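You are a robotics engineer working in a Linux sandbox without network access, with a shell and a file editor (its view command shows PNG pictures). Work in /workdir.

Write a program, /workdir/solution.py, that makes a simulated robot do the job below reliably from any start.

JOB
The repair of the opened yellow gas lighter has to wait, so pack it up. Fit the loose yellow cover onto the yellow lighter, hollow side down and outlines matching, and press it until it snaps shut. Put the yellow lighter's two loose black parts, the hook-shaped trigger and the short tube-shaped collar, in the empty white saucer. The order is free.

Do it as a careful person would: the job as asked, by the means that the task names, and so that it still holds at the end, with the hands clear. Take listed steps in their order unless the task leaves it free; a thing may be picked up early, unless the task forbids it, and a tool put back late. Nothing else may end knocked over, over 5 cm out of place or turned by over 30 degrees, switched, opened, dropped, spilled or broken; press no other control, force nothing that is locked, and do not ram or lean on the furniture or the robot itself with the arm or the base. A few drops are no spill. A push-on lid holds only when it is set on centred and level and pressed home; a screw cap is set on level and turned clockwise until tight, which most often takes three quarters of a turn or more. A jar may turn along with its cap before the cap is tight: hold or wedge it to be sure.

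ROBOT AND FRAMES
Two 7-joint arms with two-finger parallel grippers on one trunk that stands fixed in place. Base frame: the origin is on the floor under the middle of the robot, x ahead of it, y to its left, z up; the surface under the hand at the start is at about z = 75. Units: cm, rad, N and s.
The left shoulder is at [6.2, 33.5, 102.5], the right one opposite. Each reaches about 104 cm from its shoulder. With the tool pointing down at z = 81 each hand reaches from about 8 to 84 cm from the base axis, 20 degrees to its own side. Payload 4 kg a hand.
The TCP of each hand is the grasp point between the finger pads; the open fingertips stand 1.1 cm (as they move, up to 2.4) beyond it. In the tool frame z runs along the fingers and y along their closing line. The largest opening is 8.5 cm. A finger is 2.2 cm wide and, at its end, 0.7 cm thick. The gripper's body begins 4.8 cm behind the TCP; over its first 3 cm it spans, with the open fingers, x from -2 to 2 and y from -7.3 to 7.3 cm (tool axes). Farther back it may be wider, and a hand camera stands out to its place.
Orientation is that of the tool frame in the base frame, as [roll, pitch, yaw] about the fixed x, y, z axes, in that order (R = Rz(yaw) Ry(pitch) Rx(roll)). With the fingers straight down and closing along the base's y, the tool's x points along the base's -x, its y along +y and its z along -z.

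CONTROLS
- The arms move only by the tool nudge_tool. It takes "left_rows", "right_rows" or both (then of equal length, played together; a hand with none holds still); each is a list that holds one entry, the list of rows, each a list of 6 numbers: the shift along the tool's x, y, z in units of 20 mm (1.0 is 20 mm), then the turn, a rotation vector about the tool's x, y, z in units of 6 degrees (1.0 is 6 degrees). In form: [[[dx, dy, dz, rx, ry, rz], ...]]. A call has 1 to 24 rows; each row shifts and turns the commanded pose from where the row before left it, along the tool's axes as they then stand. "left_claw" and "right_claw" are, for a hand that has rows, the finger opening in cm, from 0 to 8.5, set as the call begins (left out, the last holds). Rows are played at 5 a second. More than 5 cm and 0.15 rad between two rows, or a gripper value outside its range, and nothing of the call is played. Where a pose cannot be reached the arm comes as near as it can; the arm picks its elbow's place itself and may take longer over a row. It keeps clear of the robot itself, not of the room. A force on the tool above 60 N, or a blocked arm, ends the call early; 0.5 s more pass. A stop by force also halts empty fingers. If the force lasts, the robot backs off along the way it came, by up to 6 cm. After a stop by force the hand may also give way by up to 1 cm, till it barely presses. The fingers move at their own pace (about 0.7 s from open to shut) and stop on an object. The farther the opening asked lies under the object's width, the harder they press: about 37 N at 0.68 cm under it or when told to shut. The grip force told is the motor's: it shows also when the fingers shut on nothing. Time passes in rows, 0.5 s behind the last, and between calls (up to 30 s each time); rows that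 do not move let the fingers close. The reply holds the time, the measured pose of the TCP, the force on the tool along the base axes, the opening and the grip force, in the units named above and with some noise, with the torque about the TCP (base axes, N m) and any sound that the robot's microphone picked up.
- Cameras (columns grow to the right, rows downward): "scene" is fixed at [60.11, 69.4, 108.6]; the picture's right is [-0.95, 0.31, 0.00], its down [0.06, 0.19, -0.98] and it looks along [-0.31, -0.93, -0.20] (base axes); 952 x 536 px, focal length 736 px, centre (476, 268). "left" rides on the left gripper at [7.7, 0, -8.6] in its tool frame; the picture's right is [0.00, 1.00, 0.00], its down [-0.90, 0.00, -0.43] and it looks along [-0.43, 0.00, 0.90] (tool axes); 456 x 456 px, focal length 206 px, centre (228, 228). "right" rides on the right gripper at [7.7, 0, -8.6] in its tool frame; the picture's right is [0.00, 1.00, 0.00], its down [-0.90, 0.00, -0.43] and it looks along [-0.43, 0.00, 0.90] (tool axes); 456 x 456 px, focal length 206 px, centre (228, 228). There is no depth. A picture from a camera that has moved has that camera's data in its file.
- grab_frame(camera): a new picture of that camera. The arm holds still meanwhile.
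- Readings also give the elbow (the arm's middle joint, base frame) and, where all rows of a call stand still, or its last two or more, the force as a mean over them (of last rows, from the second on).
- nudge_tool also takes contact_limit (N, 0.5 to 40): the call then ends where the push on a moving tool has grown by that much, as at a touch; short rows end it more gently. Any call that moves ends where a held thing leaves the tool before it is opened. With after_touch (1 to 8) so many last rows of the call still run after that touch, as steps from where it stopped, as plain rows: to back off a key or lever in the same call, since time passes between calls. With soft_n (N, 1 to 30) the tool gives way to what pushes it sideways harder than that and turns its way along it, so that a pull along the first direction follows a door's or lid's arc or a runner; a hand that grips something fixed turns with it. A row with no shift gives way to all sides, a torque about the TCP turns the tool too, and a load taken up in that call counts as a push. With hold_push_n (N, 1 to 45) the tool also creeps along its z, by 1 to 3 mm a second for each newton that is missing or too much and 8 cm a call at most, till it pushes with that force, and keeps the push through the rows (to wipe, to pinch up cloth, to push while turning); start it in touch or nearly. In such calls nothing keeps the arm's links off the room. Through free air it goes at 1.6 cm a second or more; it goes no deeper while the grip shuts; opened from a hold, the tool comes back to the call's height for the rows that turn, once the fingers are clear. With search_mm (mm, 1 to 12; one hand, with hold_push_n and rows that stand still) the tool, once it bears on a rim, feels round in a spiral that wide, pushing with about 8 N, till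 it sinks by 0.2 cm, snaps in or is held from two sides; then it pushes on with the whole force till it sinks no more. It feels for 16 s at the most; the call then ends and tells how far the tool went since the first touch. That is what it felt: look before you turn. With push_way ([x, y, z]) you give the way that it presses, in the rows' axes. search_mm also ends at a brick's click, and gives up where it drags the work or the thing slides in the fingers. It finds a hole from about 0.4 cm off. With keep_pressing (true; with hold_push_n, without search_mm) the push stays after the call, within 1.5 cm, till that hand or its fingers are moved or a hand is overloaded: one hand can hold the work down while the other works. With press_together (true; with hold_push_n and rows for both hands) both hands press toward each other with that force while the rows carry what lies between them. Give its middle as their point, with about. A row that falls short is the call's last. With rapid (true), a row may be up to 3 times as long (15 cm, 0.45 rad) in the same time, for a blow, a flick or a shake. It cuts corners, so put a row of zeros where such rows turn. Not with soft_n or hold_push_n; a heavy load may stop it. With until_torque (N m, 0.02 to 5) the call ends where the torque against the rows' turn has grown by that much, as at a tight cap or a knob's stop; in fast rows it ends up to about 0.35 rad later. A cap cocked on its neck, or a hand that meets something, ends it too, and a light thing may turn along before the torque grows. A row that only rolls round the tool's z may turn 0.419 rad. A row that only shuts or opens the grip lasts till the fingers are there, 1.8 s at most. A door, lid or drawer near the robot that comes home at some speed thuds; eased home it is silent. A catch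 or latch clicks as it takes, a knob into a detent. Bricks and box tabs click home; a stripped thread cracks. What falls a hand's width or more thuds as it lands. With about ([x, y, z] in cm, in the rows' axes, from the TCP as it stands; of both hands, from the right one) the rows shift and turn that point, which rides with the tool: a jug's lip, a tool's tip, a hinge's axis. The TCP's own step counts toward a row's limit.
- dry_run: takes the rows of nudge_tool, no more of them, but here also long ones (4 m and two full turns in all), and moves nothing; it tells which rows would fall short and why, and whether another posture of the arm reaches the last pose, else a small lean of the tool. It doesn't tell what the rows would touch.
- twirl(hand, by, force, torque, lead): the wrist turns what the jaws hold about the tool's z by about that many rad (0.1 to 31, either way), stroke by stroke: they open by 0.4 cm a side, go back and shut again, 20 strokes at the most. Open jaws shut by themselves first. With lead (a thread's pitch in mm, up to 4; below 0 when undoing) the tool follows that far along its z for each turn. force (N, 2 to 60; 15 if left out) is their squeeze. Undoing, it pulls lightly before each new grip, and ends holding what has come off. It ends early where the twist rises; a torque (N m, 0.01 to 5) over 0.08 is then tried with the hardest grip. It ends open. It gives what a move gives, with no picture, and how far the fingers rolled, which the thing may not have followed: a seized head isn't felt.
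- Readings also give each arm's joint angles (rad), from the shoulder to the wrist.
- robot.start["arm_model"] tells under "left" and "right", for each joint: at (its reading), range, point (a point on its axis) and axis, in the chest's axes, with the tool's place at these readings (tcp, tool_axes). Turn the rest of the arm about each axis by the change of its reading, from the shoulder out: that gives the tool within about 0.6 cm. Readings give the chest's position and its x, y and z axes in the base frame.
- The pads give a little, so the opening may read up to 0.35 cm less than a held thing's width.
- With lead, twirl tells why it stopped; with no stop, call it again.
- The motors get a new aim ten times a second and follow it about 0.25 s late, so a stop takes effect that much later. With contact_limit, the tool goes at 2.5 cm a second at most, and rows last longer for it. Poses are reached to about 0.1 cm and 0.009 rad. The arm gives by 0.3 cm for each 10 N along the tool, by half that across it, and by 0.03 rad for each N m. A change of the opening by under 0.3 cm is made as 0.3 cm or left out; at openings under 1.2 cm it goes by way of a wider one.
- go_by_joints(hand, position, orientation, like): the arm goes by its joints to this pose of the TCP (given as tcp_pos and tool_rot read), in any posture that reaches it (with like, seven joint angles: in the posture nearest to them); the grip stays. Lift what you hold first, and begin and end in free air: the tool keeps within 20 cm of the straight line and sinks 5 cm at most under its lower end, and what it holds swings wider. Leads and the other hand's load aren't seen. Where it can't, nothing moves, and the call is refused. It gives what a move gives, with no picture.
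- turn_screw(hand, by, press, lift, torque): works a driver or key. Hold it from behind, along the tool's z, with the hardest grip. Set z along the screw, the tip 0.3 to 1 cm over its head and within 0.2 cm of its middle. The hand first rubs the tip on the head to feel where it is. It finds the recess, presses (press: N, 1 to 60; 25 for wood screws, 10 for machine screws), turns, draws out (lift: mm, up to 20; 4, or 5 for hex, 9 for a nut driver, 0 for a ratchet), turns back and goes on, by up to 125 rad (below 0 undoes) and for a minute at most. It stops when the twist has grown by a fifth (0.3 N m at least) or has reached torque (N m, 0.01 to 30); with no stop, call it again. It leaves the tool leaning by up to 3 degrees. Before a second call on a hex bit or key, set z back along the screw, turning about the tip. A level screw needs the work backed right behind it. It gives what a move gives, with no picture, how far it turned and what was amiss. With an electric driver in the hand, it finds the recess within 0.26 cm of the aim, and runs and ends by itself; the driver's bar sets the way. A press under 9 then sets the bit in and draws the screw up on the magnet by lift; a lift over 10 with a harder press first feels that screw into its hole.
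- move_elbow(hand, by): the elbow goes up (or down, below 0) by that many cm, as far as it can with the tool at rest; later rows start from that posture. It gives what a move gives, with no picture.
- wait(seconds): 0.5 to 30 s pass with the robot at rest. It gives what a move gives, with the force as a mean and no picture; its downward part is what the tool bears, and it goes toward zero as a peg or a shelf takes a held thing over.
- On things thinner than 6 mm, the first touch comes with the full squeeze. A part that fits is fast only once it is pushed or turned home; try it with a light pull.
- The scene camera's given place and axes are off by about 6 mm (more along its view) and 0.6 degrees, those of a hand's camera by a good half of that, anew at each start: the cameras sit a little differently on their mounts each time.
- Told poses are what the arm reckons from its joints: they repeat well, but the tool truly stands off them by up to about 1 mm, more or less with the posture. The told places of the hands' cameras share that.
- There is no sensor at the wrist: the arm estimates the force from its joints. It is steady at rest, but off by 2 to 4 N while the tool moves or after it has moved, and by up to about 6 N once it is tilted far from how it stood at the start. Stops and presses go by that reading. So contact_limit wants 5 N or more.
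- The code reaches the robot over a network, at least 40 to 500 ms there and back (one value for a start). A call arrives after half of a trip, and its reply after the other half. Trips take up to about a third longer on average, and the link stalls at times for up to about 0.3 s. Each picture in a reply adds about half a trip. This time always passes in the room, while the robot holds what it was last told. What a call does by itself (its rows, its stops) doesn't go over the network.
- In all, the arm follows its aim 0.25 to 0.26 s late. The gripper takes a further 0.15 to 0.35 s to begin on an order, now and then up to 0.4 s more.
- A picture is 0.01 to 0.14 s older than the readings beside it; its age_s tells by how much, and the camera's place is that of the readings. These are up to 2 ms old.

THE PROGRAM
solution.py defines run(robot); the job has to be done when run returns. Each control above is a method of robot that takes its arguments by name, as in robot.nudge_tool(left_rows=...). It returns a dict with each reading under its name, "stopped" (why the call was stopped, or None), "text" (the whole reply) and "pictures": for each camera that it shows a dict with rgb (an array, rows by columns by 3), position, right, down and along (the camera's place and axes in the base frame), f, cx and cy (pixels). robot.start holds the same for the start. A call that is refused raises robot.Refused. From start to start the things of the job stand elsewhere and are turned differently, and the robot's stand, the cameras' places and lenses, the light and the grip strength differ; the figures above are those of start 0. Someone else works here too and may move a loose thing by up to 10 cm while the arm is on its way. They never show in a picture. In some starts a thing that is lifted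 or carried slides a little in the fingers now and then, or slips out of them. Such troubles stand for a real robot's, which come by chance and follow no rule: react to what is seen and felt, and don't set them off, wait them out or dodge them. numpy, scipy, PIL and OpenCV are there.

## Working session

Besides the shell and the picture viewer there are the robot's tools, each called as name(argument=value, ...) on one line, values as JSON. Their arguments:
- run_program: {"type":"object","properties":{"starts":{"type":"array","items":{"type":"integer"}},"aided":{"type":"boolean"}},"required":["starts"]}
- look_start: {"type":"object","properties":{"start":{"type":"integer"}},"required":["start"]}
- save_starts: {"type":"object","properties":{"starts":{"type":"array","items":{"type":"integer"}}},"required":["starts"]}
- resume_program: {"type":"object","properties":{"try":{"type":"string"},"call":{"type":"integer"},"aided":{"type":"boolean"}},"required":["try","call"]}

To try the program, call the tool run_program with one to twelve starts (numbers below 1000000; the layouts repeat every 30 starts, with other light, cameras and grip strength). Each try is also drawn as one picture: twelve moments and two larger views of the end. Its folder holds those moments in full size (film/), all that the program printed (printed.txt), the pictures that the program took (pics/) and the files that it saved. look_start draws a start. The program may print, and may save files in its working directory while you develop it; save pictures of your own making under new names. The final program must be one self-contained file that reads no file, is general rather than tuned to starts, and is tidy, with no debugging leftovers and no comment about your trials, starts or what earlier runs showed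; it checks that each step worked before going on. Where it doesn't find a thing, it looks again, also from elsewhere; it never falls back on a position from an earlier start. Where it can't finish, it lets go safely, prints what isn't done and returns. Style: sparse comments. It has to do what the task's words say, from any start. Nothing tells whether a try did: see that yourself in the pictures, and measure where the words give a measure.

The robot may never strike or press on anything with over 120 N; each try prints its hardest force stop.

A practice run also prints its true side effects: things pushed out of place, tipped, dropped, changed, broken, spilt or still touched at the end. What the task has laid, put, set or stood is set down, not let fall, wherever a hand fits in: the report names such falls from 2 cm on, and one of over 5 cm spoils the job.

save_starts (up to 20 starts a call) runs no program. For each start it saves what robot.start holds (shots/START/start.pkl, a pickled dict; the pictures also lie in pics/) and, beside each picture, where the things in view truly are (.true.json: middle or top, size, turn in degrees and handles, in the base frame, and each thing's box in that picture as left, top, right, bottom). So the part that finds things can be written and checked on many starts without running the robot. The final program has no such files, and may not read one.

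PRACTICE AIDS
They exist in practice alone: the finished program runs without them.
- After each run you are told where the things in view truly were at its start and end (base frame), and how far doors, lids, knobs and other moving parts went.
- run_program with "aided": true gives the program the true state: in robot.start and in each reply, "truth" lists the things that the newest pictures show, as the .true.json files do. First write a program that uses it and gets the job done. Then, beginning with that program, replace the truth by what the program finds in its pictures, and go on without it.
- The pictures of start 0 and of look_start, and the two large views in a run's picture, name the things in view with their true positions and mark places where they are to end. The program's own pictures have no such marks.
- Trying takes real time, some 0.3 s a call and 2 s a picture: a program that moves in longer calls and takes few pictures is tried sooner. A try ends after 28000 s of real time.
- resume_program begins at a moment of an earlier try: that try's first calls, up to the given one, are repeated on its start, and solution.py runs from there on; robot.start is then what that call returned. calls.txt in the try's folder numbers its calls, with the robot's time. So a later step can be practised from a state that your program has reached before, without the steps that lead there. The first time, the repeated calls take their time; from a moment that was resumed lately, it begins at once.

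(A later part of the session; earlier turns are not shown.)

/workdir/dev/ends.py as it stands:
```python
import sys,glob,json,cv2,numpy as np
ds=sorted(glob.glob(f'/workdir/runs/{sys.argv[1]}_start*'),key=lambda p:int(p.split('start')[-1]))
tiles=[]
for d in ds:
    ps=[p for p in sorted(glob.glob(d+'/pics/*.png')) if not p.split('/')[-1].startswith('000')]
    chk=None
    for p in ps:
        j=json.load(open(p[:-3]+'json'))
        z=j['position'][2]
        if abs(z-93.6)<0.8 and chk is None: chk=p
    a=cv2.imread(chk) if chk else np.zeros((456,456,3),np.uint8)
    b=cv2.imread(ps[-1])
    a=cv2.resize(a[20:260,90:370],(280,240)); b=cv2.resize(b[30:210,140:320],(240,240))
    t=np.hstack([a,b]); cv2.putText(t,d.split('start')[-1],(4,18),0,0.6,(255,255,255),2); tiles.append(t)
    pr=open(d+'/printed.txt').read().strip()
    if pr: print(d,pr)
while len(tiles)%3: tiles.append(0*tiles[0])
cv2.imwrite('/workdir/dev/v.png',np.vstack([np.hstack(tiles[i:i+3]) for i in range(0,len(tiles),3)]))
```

run_program(starts=[211,213,214,217,218,224,225,232,234,236,237,240])

```text
start 211: the program ran to its end; ended at 196 s after 109 calls; force stops 0; side effects: none; picture: runs/030_start211/film.png
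truly, at the start (base frame, cm): gas lighter middle [43.1, 0.5, 75.7], turned 0.0 degrees; lighter trigger middle [36.4, -16.8, 75.4], turned 41.0 degrees; parts saucer middle [39.4, -34.7, 76.0], turned 80.0 degrees; lighter collar middle [74.0, -11.6, 75.9], turned -174.0 degrees; lighter cover middle [42.5, 13.7, 75.5], turned -90.0 degrees; ignition wire middle [40.5, 0.8, 76.1]; gas hose middle [39.8, 0.5, 75.6]; yellow lighter igniter button middle [37.7, 1.1, 75.9], slid to -0.0 (shut 0.0, open 0.4); nozzle insulator middle [63.7, -5.5, 75.4], turned -62.0 degrees; yellow lighter gas lever middle [36.6, 0.1, 76.1], slid to -0.0 (shut 0.0, open 0.4); lace mat middle [70.0, 0.0, 75.0], its own corners [[57.6, 17.3, 75.0], [57.6, -17.4, 75.0], [82.4, -17.4, 75.0], [82.4, 17.3, 75.0]], 100% lying open; tape roll middle [67.2, 24.5, 76.3], turned -70.0 degrees; yellow lighter flame lever middle [35.7, -1.2, 75.9], turned to 0.0 degrees (shut -14.0, open 14.0); small screwdriver middle [67.5, -10.7, 75.8], turned 51.0 degrees; spare slide catch middle [81.0, 2.4, 75.3], turned 16.0 degrees; tweezers middle [60.5, 37.6, 75.4], turned -8.0 degrees
truly, at the end (base frame, cm): gas lighter middle [43.2, 0.5, 75.7], turned 0.0 degrees; lighter trigger middle [39.3, -37.3, 76.0], turned 76.0 degrees; parts saucer middle [39.3, -35.1, 76.0], turned 81.0 degrees; lighter collar middle [39.6, -33.5, 76.4], turned 176.0 degrees; pliers middle [59.8, 46.2, 75.8], turned -22.0 degrees; tweezers middle [60.5, 37.6, 75.4], turned -8.0 degrees; tweezer arm middle [60.0, 38.1, 75.4], turned to -0.0 degrees (shut 0.0, open 4.0); candle snuffer middle [58.6, -61.7, 76.6], turned -78.0 degrees; magnifying glass middle [62.0, 66.0, 75.9], turned -65.0 degrees
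truly, parts that move: yellow lighter igniter button slides from 0 (shut) to 4 (open) mm: -0 at the start, -0 to -0 on the way, -0 at the end; yellow lighter gas lever slides from 0 (shut) to 4 (open) mm: -0 at the start, -0 to -0 on the way, -0 at the end; yellow lighter flame lever turns from -14 (shut) to 14 (open) degrees: 0 at the start, 0 to 0 on the way, 0 at the end; tweezer arm turns from 0 (shut) to 4 (open) degrees: -0 at the start, -0 to -0 on the way, -0 at the end

start 213: the program ran to its end; ended at 197 s after 105 calls; force stops 0; side effects: none; picture: runs/030_start213/film.png
truly, at the start (base frame, cm): gas lighter middle [43.1, 15.5, 75.7], turned 0.0 degrees; lighter trigger middle [34.4, 21.7, 75.4], turned 14.0 degrees; parts saucer middle [36.4, -1.2, 76.0], turned 59.0 degrees; lighter collar middle [74.0, 3.4, 75.9], turned -174.0 degrees; tweezers middle [60.5, 52.6, 75.4], turned -8.0 degrees; tweezer arm middle [60.0, 53.1, 75.4], turned to -0.0 degrees (shut 0.0, open 4.0); tape roll middle [67.2, 39.5, 76.3], turned -70.0 degrees; pliers middle [59.8, 61.3, 75.8], turned -22.0 degrees; lighter cover middle [42.5, 28.7, 75.5], turned -90.0 degrees; yellow lighter flame lever middle [35.7, 13.8, 75.9], turned to 0.0 degrees (shut -14.0, open 14.0); yellow lighter gas lever middle [36.6, 15.1, 76.1], slid to -0.0 (shut 0.0, open 0.4); ignition wire middle [40.5, 15.8, 76.1]; gas hose middle [39.8, 15.5, 75.6]; tape tile middle [73.5, 47.5, 75.1], turned -82.0 degrees; small screwdriver middle [67.5, 4.3, 75.8], turned 51.0 degrees; nozzle insulator middle [63.7, 9.5, 75.4], turned -62.0 degrees
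truly, at the end (base frame, cm): gas lighter middle [43.1, 15.3, 75.7], turned -1.0 degrees; lighter trigger middle [35.5, -2.1, 76.0], turned 31.0 degrees; parts saucer middle [36.4, -1.2, 76.0], turned 59.0 degrees; lighter collar middle [37.2, 0.1, 76.3], turned 130.0 degrees; tweezers middle [60.5, 52.6, 75.4], turned -8.0 degrees; tweezer arm middle [60.0, 53.1, 75.4], turned to -0.0 degrees (shut 0.0, open 4.0); pliers middle [59.8, 61.3, 75.8], turned -22.0 degrees; lighter cover middle [37.5, 15.4, 76.4], turned -1.0 degrees; ignition wire middle [40.5, 15.7, 76.1]
truly, parts that move: tweezer arm turns from 0 (shut) to 4 (open) degrees: -0 at the start, -0 to -0 on the way, -0 at the end; yellow lighter flame lever turns from -14 (shut) to 14 (open) degrees: 0 at the start, 0 to 0 on the way, 0 at the end; yellow lighter gas lever slides from 0 (shut) to 4 (open) mm: -0 at the start, -0 to -0 on the way, -0 at the end; yellow lighter igniter button slides from 0 (shut) to 4 (open) mm: -0 at the start, -0 to -0 on the way, -0 at the end

start 214: the program ran to its end; ended at 270 s after 140 calls; force stops 0; side effects: none; picture: runs/030_start214/film.png
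truly, at the start (base frame, cm): gas lighter middle [38.1, 0.5, 75.7], turned 0.0 degrees; lighter trigger middle [28.1, -27.2, 75.4], turned 154.0 degrees; parts saucer middle [31.4, -46.0, 76.0], turned 32.0 degrees; lighter collar middle [69.0, -11.6, 75.9], turned -174.0 degrees; ignition wire middle [35.5, 0.8, 76.1]; gas hose middle [34.8, 0.5, 75.6]; yellow lighter gas lever middle [31.6, 0.1, 76.1], slid to -0.0 (shut 0.0, open 0.4); yellow lighter flame lever middle [30.7, -1.2, 75.9], turned to 0.0 degrees (shut -14.0, open 14.0); lighter cover middle [37.5, 13.7, 75.5], turned -90.0 degrees; nozzle insulator middle [58.7, -5.5, 75.4], turned -62.0 degrees; small screwdriver middle [62.5, -10.7, 75.8], turned 51.0 degrees; lace mat middle [65.0, 0.0, 75.0], its own corners [[52.6, 17.3, 75.0], [52.6, -17.4, 75.0], [77.4, -17.4, 75.0], [77.4, 17.3, 75.0]], 100% lying open; can cap middle [75.0, -53.0, 91.1], turned 110.0 degrees; tape roll middle [62.2, 24.5, 76.3], turned -70.0 degrees; candle snuffer middle [53.6, -61.7, 76.6], turned -78.0 degrees; butane can middle [75.0, -53.0, 82.8], turned 110.0 degrees
truly, at the end (base frame, cm): gas lighter middle [38.1, 0.4, 75.7], turned 1.0 degrees; lighter trigger middle [30.4, -48.2, 76.0], turned 51.0 degrees; parts saucer middle [31.4, -46.0, 76.0], turned 32.0 degrees; lighter collar middle [32.2, -45.5, 76.4], turned 153.0 degrees; pliers middle [54.8, 46.2, 75.8], turned -22.0 degrees; tweezers middle [55.5, 37.6, 75.4], turned -8.0 degrees; tweezer arm middle [55.0, 38.1, 75.4], turned to -0.0 degrees (shut 0.0, open 4.0); candle snuffer middle [53.6, -61.7, 76.6], turned -78.0 degrees; sponge middle [63.0, -66.0, 76.6]; can cap middle [75.0, -53.0, 91.1], turned 110.0 degrees
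truly, parts that move: yellow lighter gas lever slides from 0 (shut) to 4 (open) mm: -0 at the start, -0 to -0 on the way, -0 at the end; yellow lighter flame lever turns from -14 (shut) to 14 (open) degrees: 0 at the start, 0 to 0 on the way, 0 at the end; tweezer arm turns from 0 (shut) to 4 (open) degrees: -0 at the start, -0 to -0 on the way, -0 at the end; yellow lighter igniter button slides from 0 (shut) to 4 (open) mm: -0 at the start, -0 to -0 on the way, -0 at the end

start 217: the program ran to its end; ended at 242 s after 138 calls; force stops 0; side effects: none; picture: runs/030_start217/film.png
truly, at the start (base frame, cm): gas lighter middle [45.1, -8.4, 75.7], turned 50.0 degrees; lighter trigger middle [34.9, 13.0, 75.4], turned -163.0 degrees; parts saucer middle [49.0, -35.0, 76.0], turned 93.0 degrees; lighter collar middle [74.0, -6.6, 75.9], turned -174.0 degrees; lighter cover middle [42.5, 18.7, 75.5], turned -90.0 degrees; can cap middle [80.0, -48.0, 91.1], turned 110.0 degrees; yellow lighter flame lever middle [41.6, -15.2, 75.9], turned to 0.0 degrees (shut -14.0, open 14.0); yellow lighter gas lever middle [41.2, -13.7, 76.1], slid to -0.0 (shut 0.0, open 0.4); yellow lighter igniter button middle [41.1, -12.1, 75.9], slid to -0.0 (shut 0.0, open 0.4); gas hose middle [43.0, -11.0, 75.6]; ignition wire middle [43.2, -10.2, 76.1]; candle snuffer middle [58.6, -56.7, 76.6], turned -78.0 degrees; butane can middle [80.0, -48.0, 82.8], turned 110.0 degrees; small screwdriver middle [67.5, -5.7, 75.8], turned 51.0 degrees; sponge middle [68.0, -61.0, 76.6]; nozzle insulator middle [63.7, -0.5, 75.4], turned -62.0 degrees
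truly, at the end (base frame, cm): gas lighter middle [45.1, -8.5, 75.7], turned 51.0 degrees; lighter trigger middle [48.8, -37.2, 76.0], turned 75.0 degrees; parts saucer middle [49.0, -35.3, 76.0], turned 92.0 degrees; lighter collar middle [49.4, -33.6, 76.3], turned 178.0 degrees; pliers middle [59.8, 51.2, 75.8], turned -22.0 degrees; tweezers middle [60.5, 42.6, 75.4], turned -8.0 degrees; candle snuffer middle [58.6, -56.7, 76.6], turned -78.0 degrees; tweezer arm middle [60.0, 43.1, 75.4], turned to -0.0 degrees (shut 0.0, open 4.0); lighter cover middle [41.6, -12.9, 76.4], turned 51.0 degrees
truly, parts that move: yellow lighter flame lever turns from -14 (shut) to 14 (open) degrees: 0 at the start, 0 to 0 on the way, 0 at the end; yellow lighter gas lever slides from 0 (shut) to 4 (open) mm: -0 at the start, -0 to -0 on the way, -0 at the end; yellow lighter igniter button slides from 0 (shut) to 4 (open) mm: -0 at the start, -0 to -0 on the way, -0 at the end; tweezer arm turns from 0 (shut) to 4 (open) degrees: -0 at the start, -0 to -0 on the way, -0 at the end; spray bottle trigger turns from 0 (shut) to 20 (open) degrees: -0 at the start, -0 to -0 on the way, -0 at the end

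start 218: the program ran to its end; ended at 192 s after 103 calls; force stops 0; side effects: none; picture: runs/030_start218/film.png
truly, at the start (base frame, cm): gas lighter middle [49.0, 1.9, 75.7], turned 45.0 degrees; lighter trigger middle [31.7, -5.4, 75.4], turned 126.0 degrees; parts saucer middle [49.2, -28.7, 76.0], turned 57.0 degrees; lighter collar middle [74.0, -1.6, 75.9], turned -174.0 degrees; ignition wire middle [46.9, 0.3, 76.1]; nozzle insulator middle [63.7, 4.5, 75.4], turned -62.0 degrees; gas hose middle [46.6, -0.5, 75.6]; lighter cover middle [42.5, 23.7, 75.5], turned -90.0 degrees; yellow lighter igniter button middle [44.7, -1.5, 75.9], slid to -0.0 (shut 0.0, open 0.4); yellow lighter gas lever middle [44.6, -3.0, 76.1], slid to -0.0 (shut 0.0, open 0.4); lace mat middle [70.0, 10.0, 75.0], its own corners [[57.6, 27.3, 75.0], [57.6, -7.4, 75.0], [82.4, -7.4, 75.0], [82.4, 27.3, 75.0]], 100% lying open; yellow lighter flame lever middle [44.9, -4.6, 75.9], turned to 0.0 degrees (shut -14.0, open 14.0); small screwdriver middle [67.5, -0.7, 75.8], turned 51.0 degrees; tape roll middle [67.2, 34.5, 76.3], turned -70.0 degrees; spare slide catch middle [81.0, 12.4, 75.3], turned 16.0 degrees; can cap middle [80.0, -43.0, 91.1], turned 110.0 degrees
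truly, at the end (base frame, cm): gas lighter middle [48.9, 1.8, 75.7], turned 45.0 degrees; lighter trigger middle [49.3, -30.2, 76.0], turned 90.0 degrees; parts saucer middle [49.2, -28.8, 76.0], turned 57.0 degrees; lighter collar middle [48.9, -26.8, 76.4], turned -171.0 degrees; candle snuffer middle [58.6, -51.7, 76.6], turned -78.0 degrees; tweezers middle [60.5, 47.6, 75.4], turned -8.0 degrees; pliers middle [59.8, 56.2, 75.8], turned -22.0 degrees; tweezer arm middle [60.0, 48.1, 75.4], turned to -0.0 degrees (shut 0.0, open 4.0)
truly, parts that move: yellow lighter igniter button slides from 0 (shut) to 4 (open) mm: -0 at the start, -0 to -0 on the way, -0 at the end; yellow lighter gas lever slides from 0 (shut) to 4 (open) mm: -0 at the start, -0 to -0 on the way, -0 at the end; yellow lighter flame lever turns from -14 (shut) to 14 (open) degrees: 0 at the start, 0 to 0 on the way, 0 at the end; tweezer arm turns from 0 (shut) to 4 (open) degrees: -0 at the start, -0 to -0 on the way, -0 at the end

start 224: the program ran to its end; ended at 224 s after 125 calls; force stops 0; side effects: none; picture: runs/030_start224/film.png
truly, at the start (base frame, cm): gas lighter middle [43.8, -8.5, 75.7], turned 2.0 degrees; lighter trigger middle [44.0, -15.5, 75.4], turned 177.0 degrees; parts saucer middle [37.7, -38.2, 76.0], turned 27.0 degrees; lighter collar middle [74.0, -16.6, 75.9], turned -174.0 degrees; lighter cover middle [42.5, 8.7, 75.5], turned -90.0 degrees; spare screw middle [66.5, 11.4, 75.2], turned -133.0 degrees; tape roll middle [67.2, 19.5, 76.3], turned -70.0 degrees; ignition wire middle [41.2, -8.3, 76.1]; gas hose middle [40.4, -8.6, 75.6]; tweezers middle [60.5, 32.6, 75.4], turned -8.0 degrees; lace mat middle [70.0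, -5.0, 75.0], its own corners [[57.6, 12.3, 75.0], [57.6, -22.4, 75.0], [82.4, -22.4, 75.0], [82.4, 12.3, 75.0]], 100% lying open; yellow lighter igniter button middle [38.4, -8.0, 75.9], slid to -0.0 (shut 0.0, open 0.4); tweezer arm middle [60.0, 33.1, 75.4], turned to -0.0 degrees (shut 0.0, open 4.0); nozzle insulator middle [63.7, -10.5, 75.4], turned -62.0 degrees; tape strip middle [71.6, 25.4, 75.3], turned -82.0 degrees; can cap middle [80.0, -58.0, 91.1], turned 110.0 degrees
truly, at the end (base frame, cm): gas lighter middle [43.9, -8.6, 75.7], turned 2.0 degrees; lighter trigger middle [37.2, -40.5, 76.0], turned 69.0 degrees; parts saucer middle [37.5, -38.6, 76.0], turned 28.0 degrees; lighter collar middle [37.9, -36.9, 76.4], turned 171.0 degrees; pliers middle [59.8, 41.2, 75.8], turned -22.0 degrees; tweezers middle [60.5, 32.6, 75.4], turned -8.0 degrees; tweezer arm middle [60.0, 33.1, 75.4], turned to -0.0 degrees (shut 0.0, open 4.0); candle snuffer middle [58.6, -66.7, 76.6], turned -78.0 degrees
truly, parts that move: yellow lighter igniter button slides from 0 (shut) to 4 (open) mm: -0 at the start, -0 to -0 on the way, -0 at the end; tweezer arm turns from 0 (shut) to 4 (open) degrees: -0 at the start, -0 to -0 on the way, -0 at the end; yellow lighter gas lever slides from 0 (shut) to 4 (open) mm: -0 at the start, -0 to -0 on the way, -0 at the end; yellow lighter flame lever turns from -14 (shut) to 14 (open) degrees: 0 at the start, 0 to 0 on the way, 0 at the end

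start 225: the program ran to its end; ended at 178 s after 102 calls; force stops 0; side effects: none; picture: runs/030_start225/film.png
truly, at the start (base frame, cm): gas lighter middle [43.1, 20.5, 75.7], turned 0.0 degrees; lighter trigger middle [43.9, -9.7, 75.4], turned -12.0 degrees; parts saucer middle [39.2, -25.1, 76.0], turned -110.0 degrees; lighter collar middle [74.0, 8.4, 75.9], turned -174.0 degrees; lighter cover middle [42.5, 33.7, 75.5], turned -90.0 degrees; ignition wire middle [40.5, 20.8, 76.1]; tape roll middle [67.2, 44.5, 76.3], turned -70.0 degrees; gas hose middle [39.8, 20.5, 75.6]; nozzle insulator middle [63.7, 14.5, 75.4], turned -62.0 degrees; yellow lighter igniter button middle [37.7, 21.1, 75.9], slid to -0.0 (shut 0.0, open 0.4); lace mat middle [70.0, 20.0, 75.0], its own corners [[57.6, 37.3, 75.0], [57.6, 2.7, 75.0], [82.4, 2.7, 75.0], [82.4, 37.3, 75.0]], 100% lying open; yellow lighter gas lever middle [36.6, 20.1, 76.1], slid to -0.0 (shut 0.0, open 0.4); yellow lighter flame lever middle [35.7, 18.8, 75.9], turned to 0.0 degrees (shut -14.0, open 14.0); small screwdriver middle [67.5, 9.3, 75.8], turned 51.0 degrees; tweezers middle [60.5, 57.6, 75.4], turned -8.0 degrees; tweezer arm middle [60.0, 58.1, 75.4], turned to -0.0 degrees (shut 0.0, open 4.0)
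truly, at the end (base frame, cm): gas lighter middle [43.2, 20.6, 75.7], turned 0.0 degrees; lighter trigger middle [40.2, -26.4, 76.0], turned -84.0 degrees; parts saucer middle [39.2, -25.1, 76.0], turned -110.0 degrees; lighter collar middle [38.5, -23.3, 76.4], turned -166.0 degrees; candle snuffer middle [58.6, -41.6, 76.6], turned -78.0 degrees; lighter cover middle [37.5, 20.6, 76.4], turned 0.0 degrees; tweezers middle [60.5, 57.6, 75.4], turned -8.0 degrees; tweezer arm middle [60.0, 58.1, 75.4], turned to -0.0 degrees (shut 0.0, open 4.0); pliers middle [59.8, 66.3, 75.8], turned -22.0 degrees; tape roll middle [67.2, 44.5, 76.3], turned -70.0 degrees
truly, parts that move: yellow lighter igniter button slides from 0 (shut) to 4 (open) mm: -0 at the start, -0 to -0 on the way, -0 at the end; yellow lighter gas lever slides from 0 (shut) to 4 (open) mm: -0 at the start, -0 to -0 on the way, -0 at the end; yellow lighter flame lever turns from -14 (shut) to 14 (open) degrees: 0 at the start, 0 to 0 on the way, 0 at the end; tweezer arm turns from 0 (shut) to 4 (open) degrees: -0 at the start, -0 to -0 on the way, -0 at the end

start 232: the program ran to its end; ended at 233 s after 122 calls; force stops 0; side effects: none; picture: runs/030_start232/film.png
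truly, at the start (base frame, cm): gas lighter middle [46.3, 7.6, 75.7], turned 178.0 degrees; lighter trigger middle [51.4, -0.2, 75.4], turned 53.0 degrees; parts saucer middle [44.0, -19.6, 76.0], turned -73.0 degrees; lighter collar middle [79.0, -1.6, 75.9], turned -174.0 degrees; lighter cover middle [47.5, 23.7, 75.5], turned -90.0 degrees; yellow lighter flame lever middle [53.8, 9.0, 75.9], turned to 0.0 degrees (shut -14.0, open 14.0); ignition wire middle [48.9, 7.2, 76.1]; yellow lighter gas lever middle [52.8, 7.7, 76.1], slid to -0.0 (shut 0.0, open 0.4); gas hose middle [49.6, 7.5, 75.7]; small screwdriver middle [72.5, -0.7, 75.8], turned 51.0 degrees; spare screw middle [71.5, 26.4, 75.2], turned -133.0 degrees; tape roll middle [72.2, 34.5, 76.3], turned -70.0 degrees; tweezers middle [65.5, 47.6, 75.4], turned -8.0 degrees; nozzle insulator middle [68.7, 4.5, 75.4], turned -62.0 degrees; tweezer arm middle [65.0, 48.1, 75.4], turned to -0.0 degrees (shut 0.0, open 4.0); candle snuffer middle [63.6, -51.7, 76.6], turned -78.0 degrees
truly, at the end (base frame, cm): gas lighter middle [46.4, 7.5, 75.7], turned 177.0 degrees; lighter trigger middle [44.3, -20.9, 76.0], turned 102.0 degrees; parts saucer middle [44.0, -19.6, 76.0], turned -73.0 degrees; lighter collar middle [42.6, -17.8, 76.4], turned -155.0 degrees; candle snuffer middle [63.6, -51.7, 76.6], turned -78.0 degrees
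truly, parts that move: yellow lighter flame lever turns from -14 (shut) to 14 (open) degrees: 0 at the start, 0 to 0 on the way, 0 at the end; yellow lighter gas lever slides from 0 (shut) to 4 (open) mm: -0 at the start, -0 to -0 on the way, -0 at the end; tweezer arm turns from 0 (shut) to 4 (open) degrees: -0 at the start, -0 to -0 on the way, -0 at the end; yellow lighter igniter button slides from 0 (shut) to 4 (open) mm: -0 at the start, -0 to -0 on the way, -0 at the end

start 234: the program ran to its end; ended at 228 s after 103 calls; force stops 0; side effects: none; picture: runs/030_start234/film.png
truly, at the start (base frame, cm): gas lighter middle [48.1, 5.5, 75.7], turned 0.0 degrees; lighter trigger middle [54.2, -1.0, 75.4], turned -114.0 degrees; parts saucer middle [51.5, -35.3, 76.0], turned 48.0 degrees; lighter collar middle [79.0, -6.6, 75.9], turned -174.0 degrees; lighter cover middle [47.5, 18.7, 75.5], turned -90.0 degrees; ignition wire middle [45.5, 5.8, 76.1]; gas hose middle [44.8, 5.5, 75.6]; yellow lighter gas lever middle [41.6, 5.1, 76.1], slid to -0.0 (shut 0.0, open 0.4); yellow lighter flame lever middle [40.7, 3.8, 75.9], turned to 0.0 degrees (shut -14.0, open 14.0); tape roll middle [72.2, 29.5, 76.3], turned -70.0 degrees; lace mat middle [75.0, 5.0, 75.0], its own corners [[62.6, 22.3, 75.0], [62.6, -12.4, 75.0], [87.4, -12.4, 75.0], [87.4, 22.3, 75.0]], 100% lying open; tweezers middle [65.5, 42.6, 75.4], turned -8.0 degrees; tweezer arm middle [65.0, 43.1, 75.4], turned to -0.0 degrees (shut 0.0, open 4.0); small screwdriver middle [72.5, -5.7, 75.8], turned 51.0 degrees; spare slide catch middle [86.0, 7.4, 75.3], turned 16.0 degrees; pliers middle [64.8, 51.2, 75.8], turned -22.0 degrees
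truly, at the end (base frame, cm): gas lighter middle [48.1, 5.4, 75.7], turned 0.0 degrees; lighter trigger middle [51.3, -36.9, 76.0], turned -100.0 degrees; parts saucer middle [51.5, -35.4, 76.0], turned 48.0 degrees; lighter collar middle [50.8, -33.4, 76.4], turned 177.0 degrees; pliers middle [64.8, 51.2, 75.8], turned -22.0 degrees; tweezers middle [65.5, 42.6, 75.4], turned -8.0 degrees; candle snuffer middle [63.6, -56.7, 76.6], turned -78.0 degrees; tweezer arm middle [65.0, 43.1, 75.4], turned to -0.0 degrees (shut 0.0, open 4.0)
truly, parts that move: yellow lighter gas lever slides from 0 (shut) to 4 (open) mm: -0 at the start, -0 to -0 on the way, -0 at the end; yellow lighter flame lever turns from -14 (shut) to 14 (open) degrees: 0 at the start, 0 to 0 on the way, 0 at the end; tweezer arm turns from 0 (shut) to 4 (open) degrees: -0 at the start, -0 to -0 on the way, -0 at the end; yellow lighter igniter button slides from 0 (shut) to 4 (open) mm: -0 at the start, -0 to -0 on the way, -0 at the end

start 236: the program ran to its end; ended at 223 s after 126 calls; force stops 0; side effects: none; picture: runs/030_start236/film.png
truly, at the start (base frame, cm): gas lighter middle [41.0, 13.4, 75.7], turned 13.0 degrees; lighter trigger middle [36.0, -2.7, 75.4], turned -160.0 degrees; parts saucer middle [45.6, -26.2, 76.0], turned -71.0 degrees; lighter collar middle [74.0, 3.4, 75.9], turned -174.0 degrees; lighter cover middle [42.5, 28.7, 75.5], turned -90.0 degrees; small screwdriver middle [67.5, 4.3, 75.8], turned 51.0 degrees; ignition wire middle [38.4, 13.1, 76.1]; gas hose middle [37.7, 12.6, 75.6]; yellow lighter igniter button middle [35.6, 12.8, 75.9], slid to -0.0 (shut 0.0, open 0.4); yellow lighter gas lever middle [34.7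, 11.5, 76.1], slid to -0.0 (shut 0.0, open 0.4); yellow lighter flame lever middle [34.2, 10.0, 75.9], turned to 0.0 degrees (shut -14.0, open 14.0); tape roll middle [67.2, 39.5, 76.3], turned -70.0 degrees; lace mat middle [70.0, 15.0, 75.0], its own corners [[57.6, 32.3, 75.0], [57.6, -2.4, 75.0], [82.4, -2.4, 75.0], [82.4, 32.3, 75.0]], 100% lying open; can cap middle [80.0, -38.0, 91.1], turned 110.0 degrees; butane can middle [80.0, -38.0, 82.8], turned 110.0 degrees; tweezers middle [60.5, 52.6, 75.4], turned -8.0 degrees
truly, at the end (base frame, cm): gas lighter middle [41.1, 13.3, 75.7], turned 13.0 degrees; lighter trigger middle [45.4, -27.3, 76.0], turned 90.0 degrees; parts saucer middle [45.6, -26.2, 76.0], turned -71.0 degrees; lighter collar middle [43.9, -24.3, 76.3], turned -161.0 degrees; candle snuffer middle [58.6, -46.7, 76.6], turned -78.0 degrees; tweezers middle [60.5, 52.6, 75.4], turned -8.0 degrees; tweezer arm middle [60.0, 53.1, 75.4], turned to -0.0 degrees (shut 0.0, open 4.0); pliers middle [59.8, 61.2, 75.8], turned -22.0 degrees
truly, parts that move: yellow lighter igniter button slides from 0 (shut) to 4 (open) mm: -0 at the start, -0 to -0 on the way, -0 at the end; yellow lighter gas lever slides from 0 (shut) to 4 (open) mm: -0 at the start, -0 to -0 on the way, -0 at the end; yellow lighter flame lever turns from -14 (shut) to 14 (open) degrees: 0 at the start, 0 to 0 on the way, 0 at the end; tweezer arm turns from 0 (shut) to 4 (open) degrees: -0 at the start, -0 to -0 on the way, -0 at the end

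start 237: the program ran to its end; ended at 184 s after 101 calls; force stops 0; side effects: none; picture: runs/030_start237/film.png
truly, at the start (base frame, cm): gas lighter middle [40.2, 7.3, 75.7], turned 34.0 degrees; lighter trigger middle [48.8, 25.0, 75.4], turned 147.0 degrees; parts saucer middle [48.9, -19.8, 76.0], turned -74.0 degrees; lighter collar middle [74.0, 3.4, 75.9], turned -174.0 degrees; lighter cover middle [42.5, 28.7, 75.5], turned -90.0 degrees; small screwdriver middle [67.5, 4.3, 75.8], turned 51.0 degrees; yellow lighter flame lever middle [35.0, 1.7, 75.9], turned to 0.0 degrees (shut -14.0, open 14.0); yellow lighter gas lever middle [35.0, 3.3, 76.1], slid to -0.0 (shut 0.0, open 0.4); ignition wire middle [37.9, 6.0, 76.1]; gas hose middle [37.5, 5.3, 75.6]; yellow lighter igniter button middle [35.4, 4.8, 75.9], slid to -0.0 (shut 0.0, open 0.4); tape roll middle [67.2, 39.5, 76.3], turned -70.0 degrees; nozzle insulator middle [63.7, 9.5, 75.4], turned -62.0 degrees; can cap middle [80.0, -38.0, 91.1], turned 110.0 degrees; tweezers middle [60.5, 52.6, 75.4], turned -8.0 degrees; tweezer arm middle [60.0, 53.1, 75.4], turned to -0.0 degrees (shut 0.0, open 4.0)
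truly, at the end (base frame, cm): gas lighter middle [40.2, 7.3, 75.7], turned 35.0 degrees; lighter trigger middle [44.3, -20.9, 76.6], turned 130.0 degrees; parts saucer middle [48.9, -19.8, 76.0], turned -74.0 degrees; lighter collar middle [49.3, -21.2, 76.4], turned -161.0 degrees; candle snuffer middle [58.6, -46.7, 76.6], turned -78.0 degrees; tweezers middle [60.5, 52.6, 75.4], turned -8.0 degrees; tweezer arm middle [60.0, 53.1, 75.4], turned to -0.0 degrees (shut 0.0, open 4.0)
truly, parts that move: yellow lighter flame lever turns from -14 (shut) to 14 (open) degrees: 0 at the start, 0 to 0 on the way, 0 at the end; yellow lighter gas lever slides from 0 (shut) to 4 (open) mm: -0 at the start, -0 to -0 on the way, -0 at the end; yellow lighter igniter button slides from 0 (shut) to 4 (open) mm: -0 at the start, -0 to -0 on the way, -0 at the end; tweezer arm turns from 0 (shut) to 4 (open) degrees: -0 at the start, -0 to -0 on the way, -0 at the end

start 240: the program ran to its end; ended at 200 s after 105 calls; force stops 0; side effects: none; picture: runs/030_start240/film.png
truly, at the start (base frame, cm): gas lighter middle [38.1, -4.5, 75.7], turned 0.0 degrees; lighter trigger middle [35.8, -18.5, 75.4], turned -128.0 degrees; parts saucer middle [38.7, -46.5, 76.0], turned -93.0 degrees; lighter collar middle [69.0, -16.6, 75.9], turned -174.0 degrees; ignition wire middle [35.5, -4.2, 76.1]; yellow lighter gas lever middle [31.6, -4.9, 76.1], slid to -0.0 (shut 0.0, open 0.4); lighter cover middle [37.5, 8.7, 75.5], turned -90.0 degrees; can cap middle [75.0, -58.0, 91.1], turned 110.0 degrees; small screwdriver middle [62.5, -15.7, 75.8], turned 51.0 degrees; nozzle insulator middle [58.7, -10.5, 75.4], turned -62.0 degrees; butane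 can middle [75.0, -58.0, 82.8], turned 110.0 degrees; candle snuffer middle [53.6, -66.7, 76.6], turned -78.0 degrees; lace mat middle [65.0, -5.0, 75.0], its own corners [[52.6, 12.3, 75.0], [52.6, -22.4, 75.0], [77.4, -22.4, 75.0], [77.4, 12.3, 75.0]], 100% lying open; tape roll middle [62.2, 19.5, 76.3], turned -70.0 degrees; sponge middle [63.0, -71.0, 76.6]
truly, at the end (base frame, cm): gas lighter middle [38.2, -4.5, 75.7], turned 0.0 degrees; lighter trigger middle [37.8, -47.9, 76.0], turned -122.0 degrees; parts saucer middle [38.7, -46.4, 76.0], turned -93.0 degrees; lighter collar middle [39.7, -44.6, 76.4], turned 158.0 degrees; pliers middle [54.8, 41.2, 75.8], turned -22.0 degrees; tweezers middle [55.5, 32.6, 75.4], turned -8.0 degrees; tweezer arm middle [55.0, 33.1, 75.4], turned to -0.0 degrees (shut 0.0, open 4.0); candle snuffer middle [53.6, -66.7, 76.6], turned -78.0 degrees
truly, parts that move: yellow lighter gas lever slides from 0 (shut) to 4 (open) mm: -0 at the start, -0 to -0 on the way, -0 at the end; tweezer arm turns from 0 (shut) to 4 (open) degrees: -0 at the start, -0 to -0 on the way, -0 at the end; yellow lighter flame lever turns from -14 (shut) to 14 (open) degrees: 0 at the start, 0 to 0 on the way, 0 at the end; yellow lighter igniter button slides from 0 (shut) to 4 (open) mm: -0 at the start, -0 to -0 on the way, -0 at the end
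```

```bash
cd /workdir; python3 dev/ends.py 030
```

```text
(no output)
```

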